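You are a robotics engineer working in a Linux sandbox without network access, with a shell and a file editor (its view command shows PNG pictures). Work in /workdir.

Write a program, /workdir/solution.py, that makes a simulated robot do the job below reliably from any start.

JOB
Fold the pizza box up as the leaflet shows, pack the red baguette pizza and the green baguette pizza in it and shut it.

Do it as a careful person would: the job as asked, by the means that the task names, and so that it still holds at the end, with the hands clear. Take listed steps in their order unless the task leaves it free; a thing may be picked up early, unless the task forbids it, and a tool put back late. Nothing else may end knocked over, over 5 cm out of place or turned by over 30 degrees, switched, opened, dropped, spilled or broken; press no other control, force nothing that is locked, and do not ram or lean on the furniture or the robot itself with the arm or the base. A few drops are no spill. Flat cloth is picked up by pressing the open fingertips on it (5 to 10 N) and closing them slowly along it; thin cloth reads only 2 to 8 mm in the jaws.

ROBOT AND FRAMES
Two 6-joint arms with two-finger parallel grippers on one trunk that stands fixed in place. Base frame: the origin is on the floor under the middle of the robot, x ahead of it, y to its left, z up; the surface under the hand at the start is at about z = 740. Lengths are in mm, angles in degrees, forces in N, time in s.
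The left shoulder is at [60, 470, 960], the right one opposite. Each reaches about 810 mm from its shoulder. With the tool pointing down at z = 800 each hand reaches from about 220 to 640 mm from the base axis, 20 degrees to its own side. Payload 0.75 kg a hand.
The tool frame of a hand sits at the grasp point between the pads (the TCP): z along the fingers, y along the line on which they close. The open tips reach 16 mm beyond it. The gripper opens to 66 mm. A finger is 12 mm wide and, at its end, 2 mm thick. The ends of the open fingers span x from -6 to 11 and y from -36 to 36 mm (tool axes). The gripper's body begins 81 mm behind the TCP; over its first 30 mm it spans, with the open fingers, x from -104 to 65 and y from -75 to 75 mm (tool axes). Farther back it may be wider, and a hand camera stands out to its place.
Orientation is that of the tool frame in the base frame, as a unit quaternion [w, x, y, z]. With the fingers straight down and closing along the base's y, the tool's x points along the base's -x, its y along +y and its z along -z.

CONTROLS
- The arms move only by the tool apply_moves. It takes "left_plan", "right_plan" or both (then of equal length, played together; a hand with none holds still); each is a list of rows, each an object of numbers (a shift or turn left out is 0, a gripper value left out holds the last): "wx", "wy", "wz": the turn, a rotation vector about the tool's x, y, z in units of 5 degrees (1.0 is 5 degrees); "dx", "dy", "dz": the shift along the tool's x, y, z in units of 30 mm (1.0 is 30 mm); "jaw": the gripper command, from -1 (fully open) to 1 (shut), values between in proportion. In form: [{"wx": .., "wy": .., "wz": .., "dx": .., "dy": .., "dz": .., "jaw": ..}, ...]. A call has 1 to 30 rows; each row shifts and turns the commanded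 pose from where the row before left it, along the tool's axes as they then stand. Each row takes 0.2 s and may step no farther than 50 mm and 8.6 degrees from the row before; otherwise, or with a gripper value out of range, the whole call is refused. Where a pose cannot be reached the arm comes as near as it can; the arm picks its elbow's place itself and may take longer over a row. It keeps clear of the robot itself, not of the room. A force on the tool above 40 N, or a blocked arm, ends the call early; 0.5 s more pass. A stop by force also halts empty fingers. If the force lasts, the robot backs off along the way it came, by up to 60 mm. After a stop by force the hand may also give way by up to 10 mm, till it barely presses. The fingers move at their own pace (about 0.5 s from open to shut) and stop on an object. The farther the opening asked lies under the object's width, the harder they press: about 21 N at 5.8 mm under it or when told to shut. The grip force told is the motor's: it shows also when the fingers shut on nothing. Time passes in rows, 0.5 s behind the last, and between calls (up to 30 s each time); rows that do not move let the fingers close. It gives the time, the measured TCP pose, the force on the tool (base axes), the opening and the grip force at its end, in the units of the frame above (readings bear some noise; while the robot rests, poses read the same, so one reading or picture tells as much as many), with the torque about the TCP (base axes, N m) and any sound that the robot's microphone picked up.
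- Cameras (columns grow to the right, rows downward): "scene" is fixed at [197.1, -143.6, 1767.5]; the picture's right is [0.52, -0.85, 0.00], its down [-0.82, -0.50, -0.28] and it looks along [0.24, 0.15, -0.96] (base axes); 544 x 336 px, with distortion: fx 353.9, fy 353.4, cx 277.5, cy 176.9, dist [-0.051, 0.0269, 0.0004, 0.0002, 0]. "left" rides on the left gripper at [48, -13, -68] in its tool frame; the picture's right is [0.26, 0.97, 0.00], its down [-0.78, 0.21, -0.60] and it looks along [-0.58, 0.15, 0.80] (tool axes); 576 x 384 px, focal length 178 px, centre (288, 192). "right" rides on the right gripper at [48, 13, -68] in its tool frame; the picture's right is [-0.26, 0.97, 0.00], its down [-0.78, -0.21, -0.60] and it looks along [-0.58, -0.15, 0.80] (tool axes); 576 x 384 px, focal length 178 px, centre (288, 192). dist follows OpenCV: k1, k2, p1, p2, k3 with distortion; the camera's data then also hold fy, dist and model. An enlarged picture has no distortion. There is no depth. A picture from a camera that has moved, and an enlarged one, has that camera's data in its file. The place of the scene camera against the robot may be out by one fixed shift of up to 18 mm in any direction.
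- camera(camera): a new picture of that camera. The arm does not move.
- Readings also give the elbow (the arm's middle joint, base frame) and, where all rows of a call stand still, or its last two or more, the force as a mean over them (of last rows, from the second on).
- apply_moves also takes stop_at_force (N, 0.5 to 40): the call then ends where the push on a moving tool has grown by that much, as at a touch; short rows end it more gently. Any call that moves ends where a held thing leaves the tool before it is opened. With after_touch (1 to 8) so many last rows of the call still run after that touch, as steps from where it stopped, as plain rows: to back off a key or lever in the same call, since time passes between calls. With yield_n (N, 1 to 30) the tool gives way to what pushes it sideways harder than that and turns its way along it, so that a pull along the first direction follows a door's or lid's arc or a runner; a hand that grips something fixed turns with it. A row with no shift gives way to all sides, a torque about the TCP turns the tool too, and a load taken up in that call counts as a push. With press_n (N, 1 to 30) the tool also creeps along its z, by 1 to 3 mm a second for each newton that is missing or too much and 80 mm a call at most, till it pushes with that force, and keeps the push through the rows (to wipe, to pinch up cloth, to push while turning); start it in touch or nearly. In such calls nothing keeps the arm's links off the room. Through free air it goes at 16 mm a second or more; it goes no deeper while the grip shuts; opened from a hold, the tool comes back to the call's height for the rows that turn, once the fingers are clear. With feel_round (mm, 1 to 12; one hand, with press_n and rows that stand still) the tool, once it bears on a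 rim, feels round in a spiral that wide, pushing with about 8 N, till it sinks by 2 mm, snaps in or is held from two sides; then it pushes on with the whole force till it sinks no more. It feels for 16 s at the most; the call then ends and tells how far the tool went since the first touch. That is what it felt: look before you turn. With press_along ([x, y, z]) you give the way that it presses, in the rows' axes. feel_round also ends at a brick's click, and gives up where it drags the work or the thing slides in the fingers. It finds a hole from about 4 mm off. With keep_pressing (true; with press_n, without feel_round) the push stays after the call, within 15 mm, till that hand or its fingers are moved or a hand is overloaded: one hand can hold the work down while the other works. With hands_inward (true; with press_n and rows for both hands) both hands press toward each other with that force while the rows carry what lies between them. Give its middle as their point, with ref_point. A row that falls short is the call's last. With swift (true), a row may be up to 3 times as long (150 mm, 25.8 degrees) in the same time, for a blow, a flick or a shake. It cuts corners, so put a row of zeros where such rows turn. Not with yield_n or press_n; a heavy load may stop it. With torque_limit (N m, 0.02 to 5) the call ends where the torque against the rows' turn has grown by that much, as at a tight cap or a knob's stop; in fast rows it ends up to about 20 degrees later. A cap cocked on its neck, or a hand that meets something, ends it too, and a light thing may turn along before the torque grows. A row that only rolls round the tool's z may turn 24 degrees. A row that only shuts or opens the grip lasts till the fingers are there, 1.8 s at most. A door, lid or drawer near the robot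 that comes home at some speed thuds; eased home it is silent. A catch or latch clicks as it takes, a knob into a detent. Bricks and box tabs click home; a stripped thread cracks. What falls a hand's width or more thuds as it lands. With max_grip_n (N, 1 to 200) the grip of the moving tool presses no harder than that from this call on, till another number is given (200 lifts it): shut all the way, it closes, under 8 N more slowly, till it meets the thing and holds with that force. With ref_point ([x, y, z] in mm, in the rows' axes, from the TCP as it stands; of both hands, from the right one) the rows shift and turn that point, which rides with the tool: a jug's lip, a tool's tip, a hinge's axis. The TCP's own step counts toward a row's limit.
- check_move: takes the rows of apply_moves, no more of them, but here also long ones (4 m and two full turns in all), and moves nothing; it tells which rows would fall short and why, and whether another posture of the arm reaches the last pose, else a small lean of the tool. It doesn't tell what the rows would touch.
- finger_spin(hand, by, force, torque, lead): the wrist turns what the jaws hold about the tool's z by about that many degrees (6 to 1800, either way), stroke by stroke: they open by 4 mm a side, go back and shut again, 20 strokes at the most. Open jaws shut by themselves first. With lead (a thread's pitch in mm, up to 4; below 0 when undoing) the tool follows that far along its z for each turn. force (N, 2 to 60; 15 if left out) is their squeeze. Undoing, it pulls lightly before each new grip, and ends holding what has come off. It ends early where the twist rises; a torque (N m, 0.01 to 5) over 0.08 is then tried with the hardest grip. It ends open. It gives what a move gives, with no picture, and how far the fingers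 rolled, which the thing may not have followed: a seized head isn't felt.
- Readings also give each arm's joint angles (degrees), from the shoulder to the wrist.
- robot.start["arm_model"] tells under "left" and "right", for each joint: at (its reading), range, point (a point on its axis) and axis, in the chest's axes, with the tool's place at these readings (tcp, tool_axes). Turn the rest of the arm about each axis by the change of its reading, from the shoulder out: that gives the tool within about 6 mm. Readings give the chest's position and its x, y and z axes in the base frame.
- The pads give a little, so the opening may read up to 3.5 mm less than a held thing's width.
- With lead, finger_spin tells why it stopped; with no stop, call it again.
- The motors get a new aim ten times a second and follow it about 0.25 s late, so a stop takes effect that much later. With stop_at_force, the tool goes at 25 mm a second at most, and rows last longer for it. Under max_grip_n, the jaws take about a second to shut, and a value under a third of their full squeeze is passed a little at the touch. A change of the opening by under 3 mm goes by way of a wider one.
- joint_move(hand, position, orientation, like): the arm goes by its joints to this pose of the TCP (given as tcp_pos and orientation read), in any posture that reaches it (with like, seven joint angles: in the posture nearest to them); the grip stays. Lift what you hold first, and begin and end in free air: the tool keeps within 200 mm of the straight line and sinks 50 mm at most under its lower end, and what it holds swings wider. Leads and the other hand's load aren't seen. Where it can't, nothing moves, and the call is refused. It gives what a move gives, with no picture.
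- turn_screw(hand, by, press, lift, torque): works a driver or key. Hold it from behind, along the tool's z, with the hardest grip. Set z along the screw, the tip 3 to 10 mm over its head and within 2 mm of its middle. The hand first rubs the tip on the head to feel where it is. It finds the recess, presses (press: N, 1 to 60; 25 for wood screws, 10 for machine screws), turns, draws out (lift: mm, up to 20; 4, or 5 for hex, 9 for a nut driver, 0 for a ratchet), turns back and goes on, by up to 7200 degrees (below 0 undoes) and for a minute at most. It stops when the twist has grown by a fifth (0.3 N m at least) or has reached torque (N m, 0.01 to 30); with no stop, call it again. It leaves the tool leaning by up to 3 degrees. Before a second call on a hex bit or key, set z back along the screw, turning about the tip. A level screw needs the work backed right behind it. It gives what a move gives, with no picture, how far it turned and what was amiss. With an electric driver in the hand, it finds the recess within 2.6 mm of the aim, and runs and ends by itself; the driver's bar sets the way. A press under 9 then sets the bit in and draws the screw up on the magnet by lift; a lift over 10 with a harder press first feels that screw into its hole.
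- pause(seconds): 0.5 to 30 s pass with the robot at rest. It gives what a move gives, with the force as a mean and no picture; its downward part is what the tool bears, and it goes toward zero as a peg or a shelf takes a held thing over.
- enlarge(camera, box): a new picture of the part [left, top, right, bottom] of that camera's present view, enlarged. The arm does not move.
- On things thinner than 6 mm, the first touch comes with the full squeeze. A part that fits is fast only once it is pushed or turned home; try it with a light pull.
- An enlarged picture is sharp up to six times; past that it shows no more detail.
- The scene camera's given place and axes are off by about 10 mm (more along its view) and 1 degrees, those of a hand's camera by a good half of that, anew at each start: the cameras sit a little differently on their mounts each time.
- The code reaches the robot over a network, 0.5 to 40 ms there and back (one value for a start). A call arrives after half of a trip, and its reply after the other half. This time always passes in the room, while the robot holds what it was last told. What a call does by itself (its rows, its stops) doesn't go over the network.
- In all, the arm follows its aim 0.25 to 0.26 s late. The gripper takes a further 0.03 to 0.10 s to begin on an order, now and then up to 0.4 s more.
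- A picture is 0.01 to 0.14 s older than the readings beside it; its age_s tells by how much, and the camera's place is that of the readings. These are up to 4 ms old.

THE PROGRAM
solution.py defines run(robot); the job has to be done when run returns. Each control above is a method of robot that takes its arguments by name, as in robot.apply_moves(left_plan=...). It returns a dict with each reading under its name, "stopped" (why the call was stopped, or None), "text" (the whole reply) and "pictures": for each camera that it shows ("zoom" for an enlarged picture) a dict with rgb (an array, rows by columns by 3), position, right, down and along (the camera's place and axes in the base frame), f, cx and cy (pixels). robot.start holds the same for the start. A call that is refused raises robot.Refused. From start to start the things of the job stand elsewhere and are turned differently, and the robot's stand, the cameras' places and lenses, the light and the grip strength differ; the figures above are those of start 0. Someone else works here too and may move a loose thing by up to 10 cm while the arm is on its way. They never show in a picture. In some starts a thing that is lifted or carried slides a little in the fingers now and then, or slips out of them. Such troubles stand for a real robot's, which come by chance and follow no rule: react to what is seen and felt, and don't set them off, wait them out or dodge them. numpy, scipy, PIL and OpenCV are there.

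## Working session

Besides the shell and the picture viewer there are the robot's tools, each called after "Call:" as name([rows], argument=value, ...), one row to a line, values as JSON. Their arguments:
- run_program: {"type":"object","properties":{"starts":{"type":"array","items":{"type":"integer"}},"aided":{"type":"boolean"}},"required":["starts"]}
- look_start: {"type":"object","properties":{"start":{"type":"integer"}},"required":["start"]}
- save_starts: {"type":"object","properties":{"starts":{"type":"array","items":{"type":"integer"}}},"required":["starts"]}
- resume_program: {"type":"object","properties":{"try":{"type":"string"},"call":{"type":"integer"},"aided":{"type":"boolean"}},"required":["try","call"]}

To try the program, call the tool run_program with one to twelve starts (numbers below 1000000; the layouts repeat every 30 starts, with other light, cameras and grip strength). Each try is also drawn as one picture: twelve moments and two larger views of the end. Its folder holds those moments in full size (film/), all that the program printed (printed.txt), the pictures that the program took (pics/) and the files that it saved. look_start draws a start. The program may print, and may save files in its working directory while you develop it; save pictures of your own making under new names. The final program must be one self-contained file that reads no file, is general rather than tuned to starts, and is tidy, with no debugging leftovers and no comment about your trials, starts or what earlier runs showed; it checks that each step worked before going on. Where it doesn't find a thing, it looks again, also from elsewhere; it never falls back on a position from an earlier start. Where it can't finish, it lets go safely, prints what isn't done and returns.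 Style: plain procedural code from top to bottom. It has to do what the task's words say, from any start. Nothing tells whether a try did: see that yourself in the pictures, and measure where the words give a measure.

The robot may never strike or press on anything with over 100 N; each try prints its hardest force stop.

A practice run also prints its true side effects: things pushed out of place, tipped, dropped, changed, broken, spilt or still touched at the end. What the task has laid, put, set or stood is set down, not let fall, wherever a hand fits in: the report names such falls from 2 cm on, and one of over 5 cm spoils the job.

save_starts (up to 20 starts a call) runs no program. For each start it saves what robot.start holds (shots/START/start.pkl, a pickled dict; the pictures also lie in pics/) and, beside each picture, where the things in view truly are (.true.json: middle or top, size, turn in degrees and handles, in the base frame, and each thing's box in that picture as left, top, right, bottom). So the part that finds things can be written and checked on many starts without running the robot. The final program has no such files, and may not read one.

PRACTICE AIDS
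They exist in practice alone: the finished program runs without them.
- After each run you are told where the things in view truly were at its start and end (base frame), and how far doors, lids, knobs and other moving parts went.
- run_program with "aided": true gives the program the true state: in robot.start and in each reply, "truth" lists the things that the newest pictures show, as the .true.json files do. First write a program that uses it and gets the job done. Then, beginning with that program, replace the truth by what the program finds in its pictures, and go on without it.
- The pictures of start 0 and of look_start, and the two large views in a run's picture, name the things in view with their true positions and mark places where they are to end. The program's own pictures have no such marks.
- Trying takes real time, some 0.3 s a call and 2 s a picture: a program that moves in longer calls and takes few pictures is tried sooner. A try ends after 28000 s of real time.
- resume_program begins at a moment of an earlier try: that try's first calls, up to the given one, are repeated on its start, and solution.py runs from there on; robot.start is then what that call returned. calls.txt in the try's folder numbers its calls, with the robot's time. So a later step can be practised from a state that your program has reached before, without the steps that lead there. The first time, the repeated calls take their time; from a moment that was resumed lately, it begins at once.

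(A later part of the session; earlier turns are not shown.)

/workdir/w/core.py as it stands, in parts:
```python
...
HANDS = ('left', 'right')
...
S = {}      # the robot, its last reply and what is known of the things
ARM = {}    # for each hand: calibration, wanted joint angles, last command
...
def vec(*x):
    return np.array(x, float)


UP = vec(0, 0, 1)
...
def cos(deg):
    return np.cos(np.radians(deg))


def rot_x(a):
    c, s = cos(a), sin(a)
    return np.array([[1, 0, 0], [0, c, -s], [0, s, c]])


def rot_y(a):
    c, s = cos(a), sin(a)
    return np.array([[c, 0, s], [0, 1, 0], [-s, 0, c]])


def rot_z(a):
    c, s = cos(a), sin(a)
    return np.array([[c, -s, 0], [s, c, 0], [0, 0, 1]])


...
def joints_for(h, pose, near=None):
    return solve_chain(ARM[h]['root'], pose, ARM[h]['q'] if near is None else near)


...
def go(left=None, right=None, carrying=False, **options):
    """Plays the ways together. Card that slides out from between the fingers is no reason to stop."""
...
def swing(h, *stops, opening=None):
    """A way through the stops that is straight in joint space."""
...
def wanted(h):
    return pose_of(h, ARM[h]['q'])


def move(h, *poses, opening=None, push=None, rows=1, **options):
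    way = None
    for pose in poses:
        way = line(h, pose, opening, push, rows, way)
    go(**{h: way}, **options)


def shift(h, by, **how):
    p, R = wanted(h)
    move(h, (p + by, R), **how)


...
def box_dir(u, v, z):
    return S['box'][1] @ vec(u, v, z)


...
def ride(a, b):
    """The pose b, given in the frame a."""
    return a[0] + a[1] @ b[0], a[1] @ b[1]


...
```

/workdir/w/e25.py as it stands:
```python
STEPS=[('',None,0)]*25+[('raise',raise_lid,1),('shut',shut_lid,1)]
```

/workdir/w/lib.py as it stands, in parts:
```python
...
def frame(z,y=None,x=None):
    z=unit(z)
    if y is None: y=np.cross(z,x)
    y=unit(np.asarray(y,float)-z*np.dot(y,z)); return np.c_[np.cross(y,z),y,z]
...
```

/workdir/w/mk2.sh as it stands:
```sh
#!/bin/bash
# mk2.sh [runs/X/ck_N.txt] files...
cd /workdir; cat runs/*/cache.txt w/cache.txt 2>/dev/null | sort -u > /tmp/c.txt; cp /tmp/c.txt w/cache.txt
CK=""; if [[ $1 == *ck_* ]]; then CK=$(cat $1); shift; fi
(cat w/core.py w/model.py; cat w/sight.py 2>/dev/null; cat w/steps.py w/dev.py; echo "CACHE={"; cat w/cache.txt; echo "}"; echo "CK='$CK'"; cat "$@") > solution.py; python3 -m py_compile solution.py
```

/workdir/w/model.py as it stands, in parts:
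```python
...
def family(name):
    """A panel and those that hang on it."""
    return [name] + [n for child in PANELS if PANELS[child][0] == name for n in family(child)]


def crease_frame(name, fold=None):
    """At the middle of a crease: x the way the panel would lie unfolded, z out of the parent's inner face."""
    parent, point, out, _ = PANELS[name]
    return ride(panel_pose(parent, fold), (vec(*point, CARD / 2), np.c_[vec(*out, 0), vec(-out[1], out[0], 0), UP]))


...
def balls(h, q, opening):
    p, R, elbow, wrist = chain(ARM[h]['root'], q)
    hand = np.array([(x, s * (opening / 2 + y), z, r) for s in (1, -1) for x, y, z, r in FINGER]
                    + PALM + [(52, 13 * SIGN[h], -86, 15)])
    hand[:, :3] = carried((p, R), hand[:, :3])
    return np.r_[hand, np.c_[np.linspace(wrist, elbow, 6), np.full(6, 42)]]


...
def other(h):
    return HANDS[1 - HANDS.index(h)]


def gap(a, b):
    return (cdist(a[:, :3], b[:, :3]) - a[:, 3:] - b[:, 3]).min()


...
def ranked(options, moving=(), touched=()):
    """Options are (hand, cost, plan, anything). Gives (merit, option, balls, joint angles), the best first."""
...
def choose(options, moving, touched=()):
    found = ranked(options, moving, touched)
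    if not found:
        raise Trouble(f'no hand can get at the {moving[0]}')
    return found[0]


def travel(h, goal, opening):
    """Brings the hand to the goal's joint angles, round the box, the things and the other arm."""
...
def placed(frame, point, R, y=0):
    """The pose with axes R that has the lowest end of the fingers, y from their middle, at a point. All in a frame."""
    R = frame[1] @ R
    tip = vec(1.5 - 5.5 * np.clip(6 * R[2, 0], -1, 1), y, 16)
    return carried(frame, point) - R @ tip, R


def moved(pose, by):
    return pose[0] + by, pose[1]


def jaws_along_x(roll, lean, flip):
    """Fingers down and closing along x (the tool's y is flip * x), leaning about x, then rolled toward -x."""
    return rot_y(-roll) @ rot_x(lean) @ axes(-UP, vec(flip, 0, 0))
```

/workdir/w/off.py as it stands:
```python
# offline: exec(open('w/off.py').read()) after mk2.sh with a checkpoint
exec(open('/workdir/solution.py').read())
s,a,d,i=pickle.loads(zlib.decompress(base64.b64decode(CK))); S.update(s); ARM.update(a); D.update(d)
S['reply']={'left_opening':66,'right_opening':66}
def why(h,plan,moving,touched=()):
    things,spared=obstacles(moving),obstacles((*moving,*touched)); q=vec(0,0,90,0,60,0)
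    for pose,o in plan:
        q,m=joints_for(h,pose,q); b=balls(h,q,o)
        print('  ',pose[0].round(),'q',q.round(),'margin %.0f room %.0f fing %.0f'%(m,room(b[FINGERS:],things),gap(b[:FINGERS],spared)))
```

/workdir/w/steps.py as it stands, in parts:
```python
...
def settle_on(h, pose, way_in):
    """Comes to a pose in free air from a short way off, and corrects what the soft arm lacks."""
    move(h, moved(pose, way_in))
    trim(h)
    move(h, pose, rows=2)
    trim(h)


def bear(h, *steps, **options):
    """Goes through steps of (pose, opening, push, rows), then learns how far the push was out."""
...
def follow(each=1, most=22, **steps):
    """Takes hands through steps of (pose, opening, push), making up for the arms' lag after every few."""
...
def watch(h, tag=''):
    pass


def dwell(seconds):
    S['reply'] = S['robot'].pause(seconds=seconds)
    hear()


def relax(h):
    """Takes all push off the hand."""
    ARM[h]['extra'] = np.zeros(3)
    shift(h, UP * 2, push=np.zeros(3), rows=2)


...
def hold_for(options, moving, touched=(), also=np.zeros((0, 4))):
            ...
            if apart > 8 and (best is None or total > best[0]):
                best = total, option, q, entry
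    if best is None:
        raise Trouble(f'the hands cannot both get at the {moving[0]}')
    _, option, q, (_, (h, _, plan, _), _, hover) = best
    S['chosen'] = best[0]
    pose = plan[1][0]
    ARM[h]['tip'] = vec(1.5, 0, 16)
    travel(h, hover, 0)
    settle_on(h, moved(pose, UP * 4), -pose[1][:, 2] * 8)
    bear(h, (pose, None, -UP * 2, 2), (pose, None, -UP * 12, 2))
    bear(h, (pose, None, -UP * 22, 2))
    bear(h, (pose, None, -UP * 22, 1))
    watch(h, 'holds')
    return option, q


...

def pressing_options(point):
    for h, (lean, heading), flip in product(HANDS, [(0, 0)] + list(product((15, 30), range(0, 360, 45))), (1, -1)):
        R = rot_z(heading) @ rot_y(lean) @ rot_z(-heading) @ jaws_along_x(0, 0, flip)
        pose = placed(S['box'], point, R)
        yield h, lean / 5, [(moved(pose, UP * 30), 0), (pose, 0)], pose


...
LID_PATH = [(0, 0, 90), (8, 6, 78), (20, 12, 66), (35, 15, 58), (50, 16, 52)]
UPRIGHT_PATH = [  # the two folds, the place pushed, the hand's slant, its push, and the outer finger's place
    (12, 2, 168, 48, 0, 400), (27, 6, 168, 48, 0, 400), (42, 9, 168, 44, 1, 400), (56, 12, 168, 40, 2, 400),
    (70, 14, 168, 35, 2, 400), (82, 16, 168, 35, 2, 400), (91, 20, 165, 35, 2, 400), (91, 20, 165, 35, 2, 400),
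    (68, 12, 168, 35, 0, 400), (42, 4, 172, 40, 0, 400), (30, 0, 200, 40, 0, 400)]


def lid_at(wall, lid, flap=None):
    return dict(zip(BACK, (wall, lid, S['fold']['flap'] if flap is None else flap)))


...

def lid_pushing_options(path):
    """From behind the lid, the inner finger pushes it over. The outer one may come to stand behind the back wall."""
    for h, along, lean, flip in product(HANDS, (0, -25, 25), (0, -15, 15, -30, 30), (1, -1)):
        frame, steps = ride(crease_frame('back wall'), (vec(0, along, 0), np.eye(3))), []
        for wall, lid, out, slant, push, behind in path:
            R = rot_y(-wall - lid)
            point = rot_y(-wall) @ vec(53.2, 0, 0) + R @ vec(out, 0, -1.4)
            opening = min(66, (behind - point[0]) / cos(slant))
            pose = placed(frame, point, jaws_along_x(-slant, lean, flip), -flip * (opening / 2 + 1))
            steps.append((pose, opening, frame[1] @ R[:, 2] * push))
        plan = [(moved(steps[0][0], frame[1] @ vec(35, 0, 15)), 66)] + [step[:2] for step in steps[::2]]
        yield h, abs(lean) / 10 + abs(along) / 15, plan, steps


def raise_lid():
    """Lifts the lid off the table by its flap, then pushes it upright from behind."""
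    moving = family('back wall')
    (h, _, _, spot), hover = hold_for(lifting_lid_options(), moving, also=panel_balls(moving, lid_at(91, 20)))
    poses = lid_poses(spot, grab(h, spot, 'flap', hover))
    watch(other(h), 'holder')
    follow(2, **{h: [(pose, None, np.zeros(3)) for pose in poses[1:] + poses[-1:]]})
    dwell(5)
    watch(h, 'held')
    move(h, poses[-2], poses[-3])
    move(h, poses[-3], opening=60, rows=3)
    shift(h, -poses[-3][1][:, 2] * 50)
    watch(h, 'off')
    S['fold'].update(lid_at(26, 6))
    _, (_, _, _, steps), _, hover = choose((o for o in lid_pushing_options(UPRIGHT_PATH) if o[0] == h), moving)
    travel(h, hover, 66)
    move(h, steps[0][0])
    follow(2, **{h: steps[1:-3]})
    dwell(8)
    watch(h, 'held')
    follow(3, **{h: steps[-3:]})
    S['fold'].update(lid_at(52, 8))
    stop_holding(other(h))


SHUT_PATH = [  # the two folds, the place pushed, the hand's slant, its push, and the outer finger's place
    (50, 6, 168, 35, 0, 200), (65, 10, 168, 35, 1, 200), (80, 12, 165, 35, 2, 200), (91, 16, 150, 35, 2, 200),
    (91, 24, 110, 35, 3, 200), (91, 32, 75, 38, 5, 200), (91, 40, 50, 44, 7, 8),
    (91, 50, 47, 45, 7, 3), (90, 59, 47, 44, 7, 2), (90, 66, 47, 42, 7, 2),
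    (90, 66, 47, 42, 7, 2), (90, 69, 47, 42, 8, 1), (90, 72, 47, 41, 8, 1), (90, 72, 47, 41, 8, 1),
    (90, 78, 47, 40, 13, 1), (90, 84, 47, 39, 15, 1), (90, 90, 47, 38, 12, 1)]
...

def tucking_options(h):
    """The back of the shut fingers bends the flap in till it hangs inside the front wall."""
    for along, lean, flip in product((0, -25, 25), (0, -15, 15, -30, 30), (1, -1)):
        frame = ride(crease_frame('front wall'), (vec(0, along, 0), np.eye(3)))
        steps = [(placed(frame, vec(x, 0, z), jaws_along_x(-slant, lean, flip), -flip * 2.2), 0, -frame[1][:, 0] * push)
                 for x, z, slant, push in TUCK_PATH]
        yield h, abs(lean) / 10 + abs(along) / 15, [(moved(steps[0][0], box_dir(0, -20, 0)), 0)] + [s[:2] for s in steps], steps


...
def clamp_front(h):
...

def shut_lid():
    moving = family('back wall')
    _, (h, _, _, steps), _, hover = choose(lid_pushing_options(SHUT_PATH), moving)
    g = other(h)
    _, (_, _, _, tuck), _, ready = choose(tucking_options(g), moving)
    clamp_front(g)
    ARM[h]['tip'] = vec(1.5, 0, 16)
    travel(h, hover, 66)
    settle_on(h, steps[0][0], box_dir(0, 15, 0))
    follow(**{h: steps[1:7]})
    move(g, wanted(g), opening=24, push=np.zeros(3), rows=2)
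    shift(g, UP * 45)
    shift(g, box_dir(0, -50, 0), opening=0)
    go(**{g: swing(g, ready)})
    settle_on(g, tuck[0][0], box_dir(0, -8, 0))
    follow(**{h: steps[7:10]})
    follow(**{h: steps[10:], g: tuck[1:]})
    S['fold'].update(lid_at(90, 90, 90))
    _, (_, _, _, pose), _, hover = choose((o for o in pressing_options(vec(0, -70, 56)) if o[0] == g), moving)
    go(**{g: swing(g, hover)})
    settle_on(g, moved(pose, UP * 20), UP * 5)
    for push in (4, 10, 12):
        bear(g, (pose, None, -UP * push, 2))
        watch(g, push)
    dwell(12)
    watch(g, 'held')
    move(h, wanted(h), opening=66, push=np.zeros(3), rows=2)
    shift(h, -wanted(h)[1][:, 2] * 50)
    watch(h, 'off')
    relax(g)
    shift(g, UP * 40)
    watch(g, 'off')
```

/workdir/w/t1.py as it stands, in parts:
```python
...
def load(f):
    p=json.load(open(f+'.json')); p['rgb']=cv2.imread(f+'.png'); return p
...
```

Call:
resume_program(try="075_start22", call=555, aided=true)

```text
start 22: the program ran to its end; ended at 1115 s after 47 calls; force stops 1, the hardest at 41 N; side effects: pizza box front is still touched; pizza box inner is still touched; pizza box lid is still touched; pizza box flap is still touched; picture: runs/078_start22/film.png
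truly, at the start (base frame, mm): pizza box middle [382.0, 96.0, 741.0], turned 2.0 degrees; red baguette pizza middle [612.0, -184.0, 761.0], turned -52.0 degrees; pizza box inside top [382.0, 98.0, 743.0], turned 2.0 degrees; green baguette pizza middle [573.0, -129.0, 761.0], turned -57.0 degrees; pizza box left back ear middle [260.0, 215.0, 741.0], turned to 0.0 degrees (shut 90.0, open 0.0); pizza box left side middle [264.0, 92.0, 741.0], turned to -0.0 degrees (shut 90.0, open 0.0); pizza box back wall middle [378.0, 219.0, 741.0], turned to -0.0 degrees (shut 90.0, open 0.0); pizza box left lid wing middle [267.0, 337.0, 741.0], turned to 0.0 degrees (shut 90.0, open 0.0); pizza box lid middle [375.0, 337.0, 741.0], turned to 0.0 degrees (shut 90.0, open 0.0); pizza box right back ear middle [496.0, 222.0, 741.0], turned to 0.0 degrees (shut 90.0, open 0.0); pizza box right side middle [500.0, 99.0, 741.0], turned to 0.0 degrees (shut 90.0, open 0.0); pizza box left front ear middle [267.0, -30.0, 741.0], turned to -0.0 degrees (shut 90.0, open 0.0); pizza box front wall middle [385.0, -27.0, 741.0], turned to -0.0 degrees (shut 90.0, open 0.0); pizza box wall top middle [386.0, -57.0, 741.0], turned to -0.0 degrees (shut 90.0, open 0.0); pizza box right lid wing middle [483.0, 344.0, 741.0], turned to 0.0 degrees (shut 90.0, open 0.0); pizza box inner wall middle [387.0, -87.0, 741.0], turned to -0.0 degrees (shut 90.0, open 0.0)
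truly, at the end (base frame, mm): pizza box middle [429.0, 68.0, 742.0], turned 2.0 degrees; red baguette pizza middle [612.0, -184.0, 761.0], turned -52.0 degrees; pizza box inside top [429.0, 69.0, 743.0], turned 2.0 degrees; green baguette pizza middle [573.0, -129.0, 761.0], turned -57.0 degrees; pizza box inner wall middle [433.0, -22.0, 768.0], turned to 91.1 degrees (shut 90.0, open 0.0); pizza box front wall middle [433.0, -29.0, 768.0], turned to 90.4 degrees (shut 90.0, open 0.0); pizza box wall top middle [433.0, -25.0, 795.0], turned to 89.5 degrees (shut 90.0, open 0.0); pizza box lid middle [425.0, 187.0, 884.0], turned to -9.7 degrees (shut 90.0, open 0.0); pizza box lid flap middle [425.0, 186.0, 968.0], turned to 114.4 degrees (shut 90.0, open 0.0); pizza box right lid wing middle [515.0, 171.0, 892.0], turned to 83.3 degrees (shut 90.0, open 0.0); pizza box left lid wing middle [337.0, 165.0, 892.0], turned to 85.7 degrees (shut 90.0, open 0.0); pizza box left side middle [338.0, 64.0, 768.0], turned to 89.3 degrees (shut 90.0, open 0.0); pizza box right side middle [521.0, 71.0, 768.0], turned to 89.2 degrees (shut 90.0, open 0.0); pizza box back wall middle [426.0, 166.0, 768.0], turned to 86.9 degrees (shut 90.0, open 0.0); pizza box right back ear middle [489.0, 159.0, 768.0], turned to 97.0 degrees (shut 90.0, open 0.0); pizza box left back ear middle [364.0, 155.0, 768.0], turned to 96.3 degrees (shut 90.0, open 0.0)
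truly, parts that move: pizza box left back ear turns from 90 (shut) to 0 (open) degrees: 0 at the start, 0 to 100.4 on the way, 96.3 at the end; pizza box left side turns from 90 (shut) to 0 (open) degrees: -0 at the start, -0 to 89.5 on the way, 89.3 at the end; pizza box back wall turns from 90 (shut) to 0 (open) degrees: -0 at the start, -0 to 90.7 on the way, 86.9 at the end; pizza box left lid wing turns from 90 (shut) to 0 (open) degrees: 0 at the start, 0 to 85.7 on the way, 85.7 at the end; pizza box lid turns from 90 (shut) to 0 (open) degrees: 0 at the start, -13.4 to 21.2 on the way, -9.7 at the end; pizza box right back ear turns from 90 (shut) to 0 (open) degrees: 0 at the start, 0 to 100.8 on the way, 97 at the end; pizza box right side turns from 90 (shut) to 0 (open) degrees: 0 at the start, 0 to 89.2 on the way, 89.2 at the end; pizza box left front ear turns from 90 (shut) to 0 (open) degrees: -0 at the start, -0 to -0 on the way, -0 at the end
STEP raise
  r holds -51,-12,3 e 1,-3,2 f 1,-1,20 o 0,20 
  l shut 0,333,19 e 0,1,1 f -2,3,1 o 2,26 flap=90
  r holder -51,-12,3 e 1,-3,2 f 0,-1,22 o 0,21 
  l  0,298,135 e 0,1,0 f 2,0,-2 o 2,26 B=19 lid=13 flap=65
  l  -1,194,227 e 1,3,-1 f -4,3,-2 o 2,26 B=53 flap=52
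  l  -1,193,227 e 1,3,-1 f -1,1,0 o 2,26 
  l held -1,193,227 e 1,3,-1 f -1,1,0 o 2,26 
  l off 0,293,183 e 0,0,1 f 0,-1,-2 o 60,0 B=18 lid=-1 flap=62
  l  -1,267,141 e 1,0,3 f 0,0,-1 o 66,0 B=45 lid=6
  l  -2,160,203 e 2,1,-4 f -2,1,0 o 66,0 B=74 lid=10
  l  -1,67,189 e 1,-1,0 f -2,2,1 o 66,0 B=91 lid=20
  l  -1,65,189 e 1,1,1 f -3,2,0 o 66,0 
  l held 0,64,189 e 0,1,0 f -2,2,0 o 66,0 
  l  0,344,103 e 0,-2,2 f -2,0,1 o 66,0 B=39 lid=8
LOOK  585 [421, 79, 741] 2.0 ns=89 fs=89 nfe=90? ffe=90? nbe=95 fbe=95 F=90 T=90 I=90 B=38 lid=8 nw=86 fw=83 flap=62
[ck 26 call 586] STEP shut
  r clamps 3,-97,17 e 2,3,6 f -2,-4,4 o 8,27 
  l  -2,187,196 e 1,5,-3 f 0,1,1 o 66,0 B=54 lid=13 flap=114
  l  -5,126,198 e 5,3,1 f -2,1,0 o 66,0 B=64 flap=67
  l  7,87,192 e -6,-6,-13 f -6,11,17 o 66,1 B=91 lid=-12 flap=73
   STOP 1113.3 stopped in row 2 (left hand): the force on the tool passed its limit at 41 N (the readings
EXC Trouble('the arm stopped: stopped in row 2 (left hand): the force on the tool passed its limit at 41 N (the readings are from after the stop); the commanded pose is now the measured one') [('shut_lid', 1309), ('follow', 784), ('go', 236)]
[429, 68, 742] 2.0 ns=89 fs=89 nfe=90? ffe=90? nbe=96 fbe=97 F=90 T=90 I=91 B=87 lid=-10 nw=86 fw=83 flap=114
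```

```bash
cd /workdir; python3 - <<'E'
import pickle,numpy as np
np.set_printoptions(precision=0,suppress=True,linewidth=200)
L=pickle.load(open('runs/078_start22/log.pkl','rb'))
for a,r,b in L[-16:]:
    t={x['name']:x for x in (r.get('truth') or [])} if 0 else {}
    print(r['time_s'],'R',np.array(r['right_tcp_pos']),np.array(r['right_ft_force']),'L',np.array(r['left_tcp_pos']),np.array(r['left_ft_force']),r['left_opening'],(r['stopped'] or '')[:50])
E
```

```text
1084.5 R [366.  46. 803.] [ 2.  4. -1.] L [409. 434. 857.] [-2. -0.  1.] 65.5 
1087.3 R [366.  45. 803.] [ 1.  2. -1.] L [ 328.  432. 1001.] [-0.  1. -1.] 65.5 
1092.0 R [ 337. -429. 1002.] [2. 2. 0.] L [ 328.  432. 1002.] [ 1. -1. -1.] 65.5 
1099.8 R [445. -62. 872.] [-2. -4.  1.] L [ 329.  432. 1003.] [ 0.  1. -1.] 65.5 
1101.4 R [420.  -7. 838.] [-3. -3.  1.] L [ 329.  432. 1003.] [-0. -0. -1.] 65.5 
1102.1 R [419.  -7. 828.] [ 1. -0.  0.] L [ 329.  432. 1003.] [1. 0. 1.] 65.5 
1103.0 R [416.  -8. 775.] [ 1. -1.  1.] L [ 329.  432. 1003.] [-0.  0. -1.] 65.5 
1103.9 R [416.  -8. 773.] [-1. -2.  0.] L [ 329.  432. 1003.] [ 1.  1. -0.] 65.5 
1105.2 R [417.  -8. 773.] [-2. -4.  4.] L [ 329.  432. 1003.] [-0.  1. -1.] 65.5 
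1107.3 R [417.  -8. 773.] [-2. -3.  5.] L [410. 376. 930.] [-3. -1.  0.] 65.5 
1108.0 R [418.  -8. 773.] [-2. -3.  6.] L [413. 359. 917.] [1. 2. 4.] 65.5 
1108.9 R [417.  -7. 773.] [-2. -4.  6.] L [412. 341. 915.] [-2.  2.  3.] 65.5 
1110.0 R [417.  -7. 773.] [-2. -3.  4.] L [413. 274. 950.] [0. 1. 1.] 65.8 
1111.1 R [417.  -7. 773.] [-3. -4.  5.] L [412. 213. 952.] [-2.  1. -0.] 65.8 
1112.0 R [422. -12. 773.] [-0. -5.  6.] L [425. 175. 945.] [-7. 11. 17.] 66.2 
1113.3 R [425. -15. 773.] [-2. -3.  2.] L [427. 169. 912.] [-3.  3.  7.] 66.1 stopped in row 2 (left hand): the force on the too
```

View /workdir/runs/078_start22/film.png

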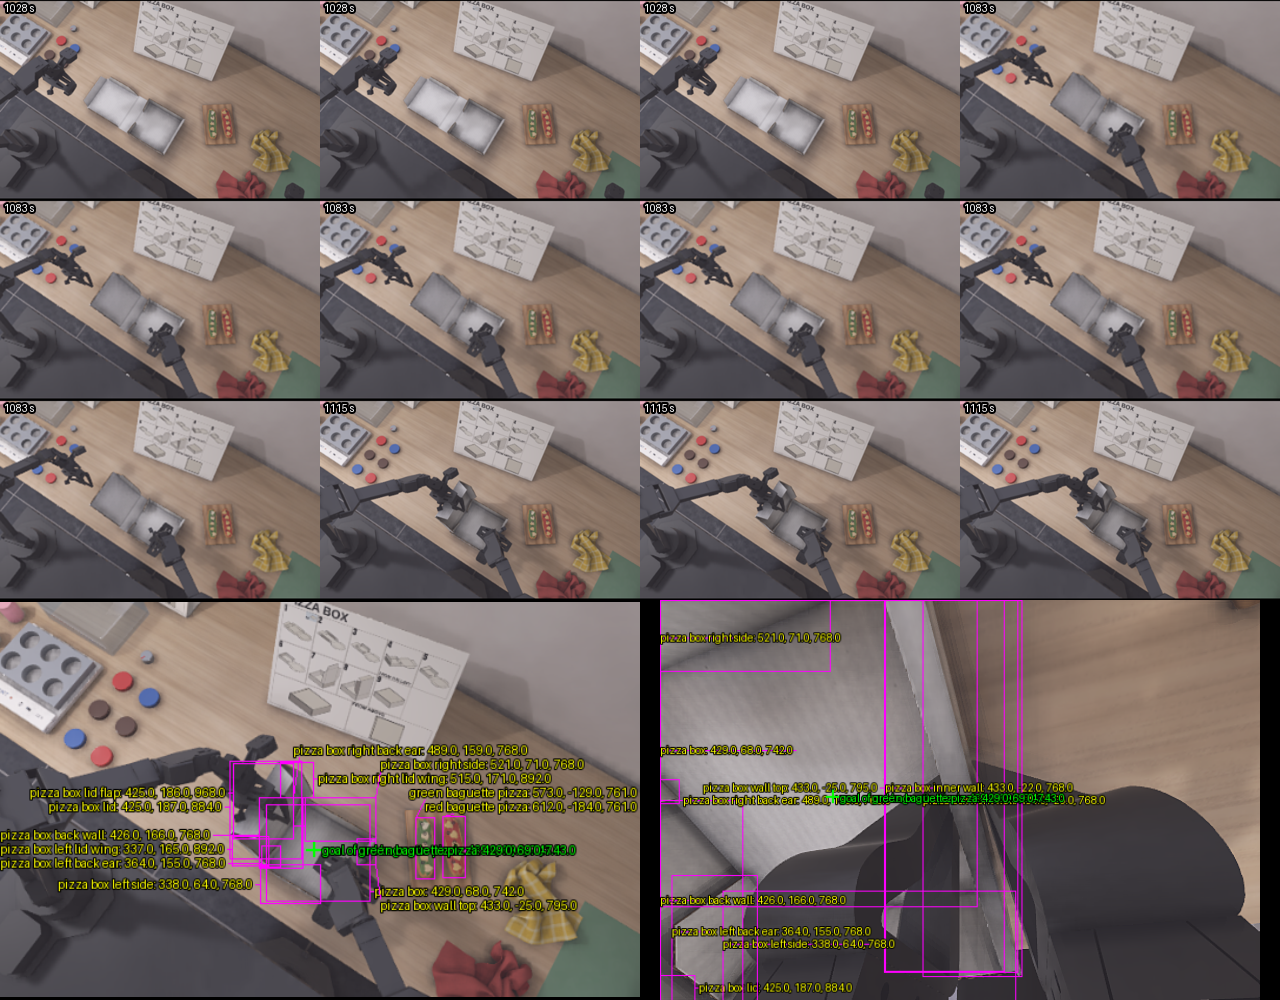

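```bash
cd /workdir; python3 - <<'E'
s=open('w/steps.py').read()
a=s.index("UPRIGHT_PATH = ["); b=s.index("def lid_at(")
s=s[:a]+'''UPRIGHT_PATH = [  # the two folds, the place pushed, the hand's slant, its push, and the outer finger's place
    (28, 6, 168, 48, 0, 400), (42, 9, 168, 44, 1, 400), (56, 12, 168, 40, 2, 400), (70, 14, 168, 35, 2, 400),
    (82, 16, 168, 35, 2, 400), (91, 20, 160, 35, 2, 400)]
RETURN_PATH = [(91, 20, 160, 35, 2, 400), (68, 12, 168, 35, 0, 400), (42, 4, 172, 40, 0, 400), (24, 0, 200, 40, 0, 400)]


'''+s[b:]
s=s.replace('''def lid_pushing_options(path):
    """From behind the lid, the inner finger pushes it over. The outer one may come to stand behind the back wall."""
''','''def lid_pushing_options(then, widest):
    """From behind the lid, the inner finger pushes it over. The outer one may come to stand behind the back wall."""
    wall, lid = S['fold']['back wall'], S['fold']['lid']
    path = [(wall - 12, lid, 168, 48, 0, 400)] + [row for row in UPRIGHT_PATH if row[0] > min(wall, 80)] + then
''')
s=s.replace("opening = min(66, (behind - point[0]) / cos(slant))\n            pose = placed(frame, point, jaws_along_x(-slant, lean, flip), -flip * (opening / 2 + 1))","opening = min(widest, (behind - point[0]) / cos(slant))\n            pose = placed(frame, point, jaws_along_x(-slant, lean, flip), -flip * (opening / 2 + 1))")
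s=s.replace("plan = [(moved(steps[0][0], frame[1] @ vec(35, 0, 15)), 66)] + [step[:2] for step in steps[::2]]\n        yield h, abs(lean) / 10 + abs(along) / 15, plan, steps","plan = [(moved(steps[0][0], frame[1] @ vec(40, 0, 15)), widest)] + [step[:2] for step in steps[::2]]\n        yield h, abs(lean) / 10 + abs(along) / 15, plan, steps")
s=s.replace('''    S['fold'].update(lid_at(26, 6))
    _, (_, _, _, steps), _, hover = choose((o for o in lid_pushing_options(UPRIGHT_PATH) if o[0] == h), moving)
    travel(h, hover, 66)
''','''    S['fold'].update(lid_at(20, 0))
    _, (_, _, _, steps), _, hover = choose((o for o in lid_pushing_options(RETURN_PATH, 4) if o[0] == h), moving)
    travel(h, hover, 4)
''')
s=s.replace("S['fold'].update(lid_at(52, 8))","S['fold'].update(lid_at(38, 8))")
s=s.replace('''SHUT_PATH = [  # the two folds, the place pushed, the hand's slant, its push, and the outer finger's place
    (50, 6, 168, 35, 0, 200), (65, 10, 168, 35, 1, 200), (80, 12, 165, 35, 2, 200), (91, 16, 150, 35, 2, 200),
    (91, 24, 110, 35, 3, 200), (91, 32, 75, 38, 5, 200), (91, 40, 50, 44, 7, 8),''','''SHUT_PATH = [
    (91, 24, 110, 35, 3, 400), (91, 32, 75, 38, 5, 400), (91, 40, 50, 44, 7, 8),''')
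s=s.replace("choose(lid_pushing_options(SHUT_PATH), moving)","choose(lid_pushing_options(SHUT_PATH, 66), moving)")
s=s.replace("follow(**{h: steps[1:7]})","follow(**{h: steps[1:-10]})").replace("follow(**{h: steps[7:10]})","follow(**{h: steps[-10:-7]})").replace("follow(**{h: steps[10:], g: tuck[1:]})","follow(**{h: steps[-7:], g: tuck[1:]})")
open('w/steps.py','w').write(s)
E
ls runs/078_start22
w/mk2.sh runs/078_start22/ck_586.txt w/e25.py; sed -i 's/\*25+\[(.raise.,raise_lid,1),/*26+[/' w/e25.py; cat w/e25.py; w/mk2.sh runs/078_start22/ck_586.txt w/e25.py
```

```text
calls.txt
ck_586.txt
film
film.png
log.pkl
pics
printed.txt
solution.py
STEPS=[('',None,0)]*26+[('shut',shut_lid,1)]
```

Call:
resume_program(try="078_start22", call=586, aided=true)

```text
start 22: the program ran to its end; ended at 1175 s after 49 calls; force stops 0; side effects: none; picture: runs/079_start22/film.png
truly, at the start (base frame, mm): pizza box middle [382.0, 96.0, 741.0], turned 2.0 degrees; red baguette pizza middle [612.0, -184.0, 761.0], turned -52.0 degrees; pizza box inside top [382.0, 98.0, 743.0], turned 2.0 degrees; green baguette pizza middle [573.0, -129.0, 761.0], turned -57.0 degrees; pizza box left back ear middle [260.0, 215.0, 741.0], turned to 0.0 degrees (shut 90.0, open 0.0); pizza box left side middle [264.0, 92.0, 741.0], turned to -0.0 degrees (shut 90.0, open 0.0); pizza box back wall middle [378.0, 219.0, 741.0], turned to -0.0 degrees (shut 90.0, open 0.0); pizza box left lid wing middle [267.0, 337.0, 741.0], turned to 0.0 degrees (shut 90.0, open 0.0); pizza box lid middle [375.0, 337.0, 741.0], turned to 0.0 degrees (shut 90.0, open 0.0); pizza box right back ear middle [496.0, 222.0, 741.0], turned to 0.0 degrees (shut 90.0, open 0.0); pizza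 box right side middle [500.0, 99.0, 741.0], turned to 0.0 degrees (shut 90.0, open 0.0); pizza box left front ear middle [267.0, -30.0, 741.0], turned to -0.0 degrees (shut 90.0, open 0.0); pizza box front wall middle [385.0, -27.0, 741.0], turned to -0.0 degrees (shut 90.0, open 0.0); pizza box wall top middle [386.0, -57.0, 741.0], turned to -0.0 degrees (shut 90.0, open 0.0); pizza box right lid wing middle [483.0, 344.0, 741.0], turned to 0.0 degrees (shut 90.0, open 0.0); pizza box inner wall middle [387.0, -87.0, 741.0], turned to -0.0 degrees (shut 90.0, open 0.0)
truly, at the end (base frame, mm): pizza box middle [430.0, 66.0, 741.0], turned 5.0 degrees; red baguette pizza middle [612.0, -184.0, 761.0], turned -52.0 degrees; pizza box inside top [429.0, 68.0, 743.0], turned 5.0 degrees; green baguette pizza middle [573.0, -129.0, 761.0], turned -57.0 degrees; red napkin middle [386.0, -402.0, 757.0], its own corners [[403.0, -472.0, 741.0], [484.0, -377.0, 764.0], [423.0, -279.0, 741.0], [307.0, -412.0, 741.0]], 34% lying open; brown pot lid middle [441.0, 652.0, 747.0], turned 90.0 degrees; pizza box left back ear middle [360.0, 152.0, 768.0], turned to 93.4 degrees (shut 90.0, open 0.0); pizza box back wall middle [422.0, 164.0, 768.0], turned to 87.0 degrees (shut 90.0, open 0.0); yellow dish cloth middle [614.0, -403.0, 754.0], its own corners [[714.0, -404.0, 751.0], [663.0, -365.0, 741.0], [511.0, -377.0, 741.0], [633.0, -517.0, 742.0]], 37% lying open; pizza box right back ear middle [485.0, 162.0, 768.0], turned to 93.2 degrees (shut 90.0, open 0.0); blue pot lid middle [536.0, 652.0, 747.0], turned 90.0 degrees; brown pot lid middle [441.0, 740.0, 747.0], turned 90.0 degrees; pizza box lid middle [429.0, 76.0, 815.0], turned to 79.9 degrees (shut 90.0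, open 0.0); pizza box left lid wing middle [342.0, 61.0, 796.0], turned to 87.7 degrees (shut 90.0, open 0.0); pizza box lid flap middle [438.0, -35.0, 836.0], turned to 11.7 degrees (shut 90.0, open 0.0); pizza box left side middle [338.0, 59.0, 768.0], turned to 89.3 degrees (shut 90.0, open 0.0)
truly, parts that move: pizza box left back ear turns from 90 (shut) to 0 (open) degrees: 0 at the start, 0 to 99.3 on the way, 93.4 at the end; pizza box left side turns from 90 (shut) to 0 (open) degrees: -0 at the start, -0 to 89.5 on the way, 89.3 at the end; pizza box back wall turns from 90 (shut) to 0 (open) degrees: -0 at the start, -0 to 90.8 on the way, 87 at the end; pizza box left lid wing turns from 90 (shut) to 0 (open) degrees: 0 at the start, 0 to 87.9 on the way, 87.7 at the end; pizza box lid turns from 90 (shut) to 0 (open) degrees: 0 at the start, -1.7 to 89.2 on the way, 79.9 at the end; pizza box right back ear turns from 90 (shut) to 0 (open) degrees: 0 at the start, 0 to 99.3 on the way, 93.2 at the end; pizza box right side turns from 90 (shut) to 0 (open) degrees: 0 at the start, 0 to 89.2 on the way, 89.1 at the end; pizza box left front ear turns from 90 (shut) to 0 (open) degrees: -0 at the start, -0 to -0 on the way, -0 at the end
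STEP shut
  r clamps 5,-94,18 e 1,1,5 f -2,-2,4 o 8,26 B=37
  l  1,266,145 e -1,1,-2 f 0,0,-2 o 66,0 B=45
  l  -1,215,181 e 1,1,-2 f -1,0,-2 o 66,0 B=58 lid=10
  l  0,159,202 e 0,3,-3 f -2,2,0 o 66,0 B=72 lid=12
  l  -1,110,200 e 1,0,1 f -2,1,0 o 66,0 B=84 lid=14
  l  2,68,184 e -2,-1,1 f -3,2,0 o 66,0 B=91 lid=21
  l  0,77,136 e 0,1,-1 f 1,0,2 o 66,0 lid=25
  l  -3,79,96 e 3,3,1 f 0,2,3 o 66,0 lid=36
  l  -1,77,89 e 1,8,-16 f -8,8,23 o 59,4 flap=60
  l  -2,82,55 e 2,-1,9 f -1,1,5 o 58,1 lid=59 nw=88 fw=87 flap=21
  l  -3,81,53 e 2,-2,6 f -3,1,4 o 59,2 lid=61
  l  -1,80,50 e 1,-2,4 f -3,1,5 o 60,1 lid=67
  l  2,80,52 e -2,-3,3 f -2,6,9 o 61,1 lid=63 flap=41
  r  3,-119,83 e -8,10,0 f -3,-8,-1 o 0,18 
  l  4,79,54 e -4,-3,-2 f -3,6,8 o 60,1 lid=59 flap=78
  r  -2,-97,73 e -3,0,0 f 3,-2,1 o 0,18 
  l  4,78,54 e -4,-3,-3 f -4,7,12 o 60,2 flap=100
  r  -11,-80,65 e 5,-7,-2 f 3,-1,0 o 0,18 
  l  4,78,53 e -4,-2,-3 f -3,6,12 o 60,2 lid=61
  r  -12,-81,62 e 6,-5,0 f -2,-5,-1 o 0,18 
  l  5,75,49 e -5,0,-4 f -2,8,20 o 63,4 lid=67 flap=112
  r  -11,-82,60 e 6,-4,2 f -2,-3,-3 o 0,18 
  l  5,75,49 e -5,-1,-8 f -5,9,30 o 64,6 nbe=99 fbe=99
  r  -11,-83,59 e 6,-3,3 f -2,-5,-5 o 0,18 
  l  5,73,40 e -4,2,-3 f 1,0,9 o 63,2 nbe=97 fbe=98 B=89 lid=87 flap=47
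  r  -1,-136,66 e -5,12,10 f 4,2,-2 o 0,18 
  r 4 -1,-70,58 e 1,0,-2 f -3,-4,9 o 0,18 lid=89 flap=3
  r 10 -1,-70,58 e 1,0,-2 f 1,1,14 o 0,18 flap=-0
  r 12 -1,-70,58 e 1,0,-2 f 0,1,12 o 0,18 
  r held -1,-70,57 e 1,0,-1 f 1,0,11 o 0,18 flap=-6
  l off -9,104,65 e 8,1,11 f 2,-1,-1 o 66,0 
  r off -3,-69,94 e 3,-1,4 f 0,0,-1 o 0,18 nbe=94 fbe=94 B=87 lid=80 flap=11
LOOK  634 [430, 66, 741] 5.0 ns=89 fs=89 nfe=90? ffe=90? nbe=93 fbe=93 F=90 T=88 I=91 B=87 lid=80 nw=88 fw=88 flap=12
[ck 27 call 635]
```

```bash
cd /workdir; python3 - <<'E'
s=open('w/steps.py').read()
a=s.index("UPRIGHT_PATH = ["); b=s.index("def lid_at(")
s=s[:a]+'''UPRIGHT_PATH = [  # the two folds, how far out on the lid the fingers push, their slant and their push
    (28, 6, 168, 48, 0), (42, 9, 168, 44, 1), (56, 12, 168, 40, 2), (70, 14, 168, 35, 2), (82, 16, 168, 35, 2),
    (91, 20, 160, 35, 2)]
RETURN_PATH = [(91, 20, 160, 35, 2), (68, 12, 168, 35, 0), (42, 4, 172, 40, 0), (24, 0, 200, 40, 0)]


'''+s[b:]
a=s.index("def lid_pushing_options("); b=s.index("def raise_lid(")
s=s[:a]+'''def lid_pushing_options(then):
    """From behind, the shut fingers push the lid upright, and then along a further path."""
    wall, lid = S['fold']['back wall'], S['fold']['lid']
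    path = [(wall - 12, lid, 168, 48, 0)] + [row for row in UPRIGHT_PATH if row[0] > min(wall, 80)] + then
    for h, along, lean, flip in product(HANDS, (0, -25, 25), (0, -15, 15, -30, 30), (1, -1)):
        frame, steps = ride(crease_frame('back wall'), (vec(0, along, 0), np.eye(3))), []
        for wall, lid, out, slant, push in path:
            R = rot_y(-wall - lid)
            point = rot_y(-wall) @ vec(53.2, 0, 0) + R @ vec(out, 0, -1.4)
            steps.append((placed(frame, point, jaws_along_x(-slant, lean, flip), -flip), 0, frame[1] @ R[:, 2] * push))
        plan = [(moved(steps[0][0], frame[1] @ vec(40, 0, 15)), 0)] + [step[:2] for step in steps[::2]]
        yield h, abs(lean) / 10 + abs(along) / 15, plan, steps


'''+s[b:]
s=s.replace("lid_pushing_options(RETURN_PATH, 4)","lid_pushing_options(RETURN_PATH)").replace("    travel(h, hover, 4)\n","    travel(h, hover, 0)\n")
a=s.index("SHUT_PATH = ["); b=s.index("def tucking_options(")
s=s[:a]+'''SHUT_PATH = [(91, 25, 130, 35, 3), (91, 35, 112, 35, 3), (91, 45, 100, 35, 4), (90, 55, 93, 35, 4), (90, 65, 90, 35, 4),
             (90, 65, 90, 35, 4), (90, 65, 90, 35, 4), (90, 66, 90, 35, 5), (90, 70, 89, 35, 5), (90, 74, 88, 35, 6),
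             (90, 78, 87, 35, 8), (90, 81, 86, 35, 8), (90, 84, 85, 35, 8), (90, 90, 85, 35, 9)]
TUCK_PATH = [  # the fingertips' place before and over the front wall, their slant and their push
    (36, 102, 30, 0), (10, 102, 30, 0), (-4, 96, 34, 3), (-16, 90, 40, 5), (-15, 78, 42, 5), (-14, 66, 42, 5),
    (-14, 60, 42, 5), (-14, 60, 42, 5), (20, 70, 42, 0), (30, 80, 42, 0)]


'''+s[b:]
a=s.index("def shut_lid(")
s=s[:a]+'''def shut_lid():
    """One hand lowers the lid. The other holds the box at first, and then tucks the flap in."""
    moving = family('back wall')
    _, (h, _, _, steps), _, hover = choose(lid_pushing_options(SHUT_PATH), moving)
    g = other(h)
    _, (_, _, _, tuck), _, ready = choose(tucking_options(g), moving)
    clamp_front(g)
    ARM[h]['tip'] = vec(1.5, 0, 16)
    travel(h, hover, 0)
    move(h, steps[0][0])
    follow(2, **{h: steps[1:-13]})
    move(g, wanted(g), opening=24, push=np.zeros(3), rows=2)
    shift(g, UP * 45)
    shift(g, box_dir(0, -60, 0), opening=0)
    go(**{g: swing(g, ready)})
    settle_on(g, tuck[0][0], box_dir(0, -8, 0))
    follow(**{h: steps[-13:-9]})
    follow(**{h: steps[-9:], g: tuck[1:]})
    S['fold'].update(lid_at(90, 90, 90))
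    _, (_, _, _, pose), _, hover = choose((o for o in pressing_options(vec(0, -72, 56), 30) if o[0] == g), moving)
    go(**{g: swing(g, hover)})
    settle_on(g, moved(pose, UP * 12), UP * 5)
    for push in (4, 10, 12):
        bear(g, (pose, None, -UP * push, 2))
        watch(g, push)
    relax(h)
    shift(h, -wanted(h)[1][:, 2] * 50)
    watch(h, 'off')
    dwell(15)
    watch(g, 'held')
    relax(g)
    shift(g, UP * 40)
    watch(g, 'off')
    dwell(20)
    watch(g, 'later')
'''
s=s.replace('''def pressing_options(point):
    for h, (lean, heading), flip in product(HANDS, [(0, 0)] + list(product((15, 30), range(0, 360, 45))), (1, -1)):
        R = rot_z(heading) @ rot_y(lean) @ rot_z(-heading) @ jaws_along_x(0, 0, flip)''','''def pressing_options(point, slant=0):
    for h, (lean, heading), flip in product(HANDS, [(0, 0)] + list(product((15, 30), range(0, 360, 45))), (1, -1)):
        R = rot_x(slant) @ rot_z(heading) @ rot_y(lean) @ rot_z(-heading) @ jaws_along_x(0, 0, flip)''')
open('w/steps.py','w').write(s)
E
w/mk2.sh runs/078_start22/ck_586.txt w/e25.py; cat > /tmp/t1.py <<'E'
exec(open('/workdir/w/off.py').read())
r=ranked((o for o in pressing_options(vec(0,-72,56),30) if o[0]=='right'),family('back wall')); print([(round(e[0]),e[1][3][1][:,2].round(2)) for e in r[:3]])
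r=ranked(lid_pushing_options(SHUT_PATH),family('back wall')); print([(round(e[0]),e[1][0]) for e in r[:3]]); st=r[0][1][3]
r2=ranked(tucking_options('right'),family('back wall')); tk=r2[0][1][3]
for a,b in zip(st[-9:],tk[1:]):
    print(gap(balls('left',joints_for('left',a[0],r[0][3])[0],0),balls('right',joints_for('right',b[0],r2[0][3])[0],0)))
E
python3 /tmp/t1.py
```

```text
[(12, array([-0. ,  0.5, -0.9])), (12, array([-0. ,  0.5, -0.9])), (9, array([-0.3,  0.5, -0.8]))]
[(12, 'left'), (10, 'left'), (10, 'left')]
91.07337812387402
84.80618724333418
83.86559554741919
87.74403342165611
88.66617461765452
88.05791392936251
87.34459720411866
120.21875548294244
130.99911941157106
```

Call:
resume_program(try="078_start22", call=586, aided=true)

```text
start 22: the program ran to its end; ended at 1195 s after 47 calls; force stops 0; side effects: none; picture: runs/080_start22/film.png
truly, at the start (base frame, mm): pizza box middle [382.0, 96.0, 741.0], turned 2.0 degrees; red baguette pizza middle [612.0, -184.0, 761.0], turned -52.0 degrees; pizza box inside top [382.0, 98.0, 743.0], turned 2.0 degrees; green baguette pizza middle [573.0, -129.0, 761.0], turned -57.0 degrees; pizza box left back ear middle [260.0, 215.0, 741.0], turned to 0.0 degrees (shut 90.0, open 0.0); pizza box left side middle [264.0, 92.0, 741.0], turned to -0.0 degrees (shut 90.0, open 0.0); pizza box back wall middle [378.0, 219.0, 741.0], turned to -0.0 degrees (shut 90.0, open 0.0); pizza box left lid wing middle [267.0, 337.0, 741.0], turned to 0.0 degrees (shut 90.0, open 0.0); pizza box lid middle [375.0, 337.0, 741.0], turned to 0.0 degrees (shut 90.0, open 0.0); pizza box right back ear middle [496.0, 222.0, 741.0], turned to 0.0 degrees (shut 90.0, open 0.0); pizza box right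 side middle [500.0, 99.0, 741.0], turned to 0.0 degrees (shut 90.0, open 0.0); pizza box left front ear middle [267.0, -30.0, 741.0], turned to -0.0 degrees (shut 90.0, open 0.0); pizza box front wall middle [385.0, -27.0, 741.0], turned to -0.0 degrees (shut 90.0, open 0.0); pizza box wall top middle [386.0, -57.0, 741.0], turned to -0.0 degrees (shut 90.0, open 0.0); pizza box right lid wing middle [483.0, 344.0, 741.0], turned to 0.0 degrees (shut 90.0, open 0.0); pizza box inner wall middle [387.0, -87.0, 741.0], turned to -0.0 degrees (shut 90.0, open 0.0)
truly, at the end (base frame, mm): pizza box middle [418.0, 79.0, 741.0], turned 0.0 degrees; red baguette pizza middle [612.0, -184.0, 761.0], turned -52.0 degrees; pizza box inside top [418.0, 81.0, 743.0], turned 0.0 degrees; green baguette pizza middle [573.0, -129.0, 761.0], turned -57.0 degrees; red napkin middle [386.0, -402.0, 757.0], its own corners [[403.0, -472.0, 741.0], [484.0, -377.0, 764.0], [423.0, -279.0, 741.0], [307.0, -412.0, 741.0]], 34% lying open; pizza box left back ear middle [356.0, 172.0, 768.0], turned to 90.9 degrees (shut 90.0, open 0.0); brown pot lid middle [441.0, 652.0, 747.0], turned 90.0 degrees; pizza box back wall middle [418.0, 175.0, 768.0], turned to 89.9 degrees (shut 90.0, open 0.0); yellow dish cloth middle [614.0, -403.0, 754.0], its own corners [[714.0, -404.0, 751.0], [663.0, -365.0, 741.0], [511.0, -377.0, 741.0], [633.0, -517.0, 742.0]], 37% lying open; pizza box right back ear middle [481.0, 171.0, 768.0], turned to 91.0 degrees (shut 90.0, open 0.0); blue pot lid middle [536.0, 652.0, 747.0], turned 90.0 degrees; brown pot lid middle [441.0, 740.0, 747.0], turned 90.0 degrees; pizza box lid middle [418.0, 84.0, 791.0], turned to 92.1 degrees (shut 90.0, open 0.0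); pizza box left lid wing middle [330.0, 82.0, 770.0], turned to 88.1 degrees (shut 90.0, open 0.0); pizza box left side middle [326.0, 79.0, 768.0], turned to 89.6 degrees (shut 90.0, open 0.0); red pot lid middle [536.0, 740.0, 747.0], turned 90.0 degrees
truly, parts that move: pizza box left back ear turns from 90 (shut) to 0 (open) degrees: 0 at the start, 0 to 94.8 on the way, 90.9 at the end; pizza box left side turns from 90 (shut) to 0 (open) degrees: -0 at the start, -0 to 89.6 on the way, 89.6 at the end; pizza box back wall turns from 90 (shut) to 0 (open) degrees: -0 at the start, -0 to 90.6 on the way, 89.9 at the end; pizza box left lid wing turns from 90 (shut) to 0 (open) degrees: 0 at the start, 0 to 88.1 on the way, 88.1 at the end; pizza box lid turns from 90 (shut) to 0 (open) degrees: 0 at the start, 0 to 93 on the way, 92.1 at the end; pizza box right back ear turns from 90 (shut) to 0 (open) degrees: 0 at the start, 0 to 95.4 on the way, 91 at the end; pizza box right side turns from 90 (shut) to 0 (open) degrees: 0 at the start, 0 to 89.6 on the way, 89.6 at the end; pizza box left front ear turns from 90 (shut) to 0 (open) degrees: -0 at the start, -0 to -0 on the way, -0 at the end
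STEP shut
  r clamps 4,-96,17 e 1,2,6 f 0,-3,4 o 8,26 
  l  -1,187,200 e 1,4,0 f 1,-1,-2 o 0,20 B=58 lid=10
  l  0,81,221 e 0,1,-1 f -2,2,0 o 0,21 B=84 lid=14
  l  1,42,173 e 0,-1,-2 f 0,1,3 o 0,20 B=91 lid=24
  l  -1,33,144 e 1,-1,1 f 0,1,3 o 0,20 lid=33
  l  -1,24,123 e 1,1,2 f 1,0,3 o 0,21 lid=44 fw=86
  l  -1,21,108 e 1,1,1 f 0,0,4 o 0,21 lid=52 nw=87 fw=87
  l  -1,16,92 e 1,0,1 f -3,1,3 o 0,20 lid=63
  l  0,16,93 e 0,1,1 f -3,2,3 o 0,20 flap=66
  r  -3,-111,102 e -2,2,1 f -3,-4,0 o 0,18 
  l  1,16,93 e -1,0,0 f -4,4,8 o 0,20 flap=86
  r  -1,-99,95 e -4,3,2 f 2,-3,-2 o 0,18 
  l  1,14,94 e -1,1,-2 f -2,3,9 o 0,21 flap=110
  r  -4,-82,90 e -1,-1,1 f 2,-2,-2 o 0,18 
  l  2,13,90 e -2,1,-5 f -2,2,8 o 0,20 lid=65 flap=118
  r  -9,-79,82 e 4,-5,-3 f 2,-1,0 o 0,18 
  l  1,13,82 e -1,0,-2 f -1,2,9 o 0,21 B=87 lid=74
  r  -12,-80,67 e 6,-5,0 f -1,-1,-2 o 0,18 
  l  1,14,71 e -1,-2,2 f 0,2,8 o 0,20 nbe=89 fbe=89 lid=83
  r  -10,-83,61 e 4,-3,0 f 0,-2,-2 o 0,18 
  l  1,14,67 e -1,-2,2 f 1,1,8 o 0,20 lid=86 flap=112
  r  -8,-86,59 e 3,1,2 f -2,-4,-1 o 0,18 
  l  -3,18,57 e 3,-5,7 f 1,-2,2 o 0,20 lid=92 flap=87
  r  0,-123,70 e -5,4,1 f 3,1,-1 o 0,18 
  l  -3,17,53 e 3,-5,2 f -3,2,12 o 0,20 fbe=91 B=89
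  r  -3,-130,80 e -2,1,1 f 3,4,-1 o 0,18 
  r 4 -3,-70,51 e 3,3,7 f 1,0,2 o 0,18 
  r 10 -3,-70,51 e 3,3,8 f 0,-2,10 o 0,18 
  r 12 -3,-70,51 e 3,3,8 f 0,0,12 o 0,18 
  l off 3,40,100 e -3,1,-2 f 3,-2,-1 o 0,21 
  r held -3,-70,51 e 3,3,8 f 0,0,13 o 0,18 
  r off -1,-68,96 e 1,1,5 f 0,0,-1 o 0,18 
  r later 0,-66,103 e 0,-1,-2 f 2,0,0 o 0,18 
LOOK  632 [418, 79, 741] 0.0 ns=90 fs=90 nfe=90? ffe=90? nbe=91 fbe=91 F=90 T=88 I=91 B=90 lid=92 nw=88 fw=88 flap=88
[ck 27 call 633]
```

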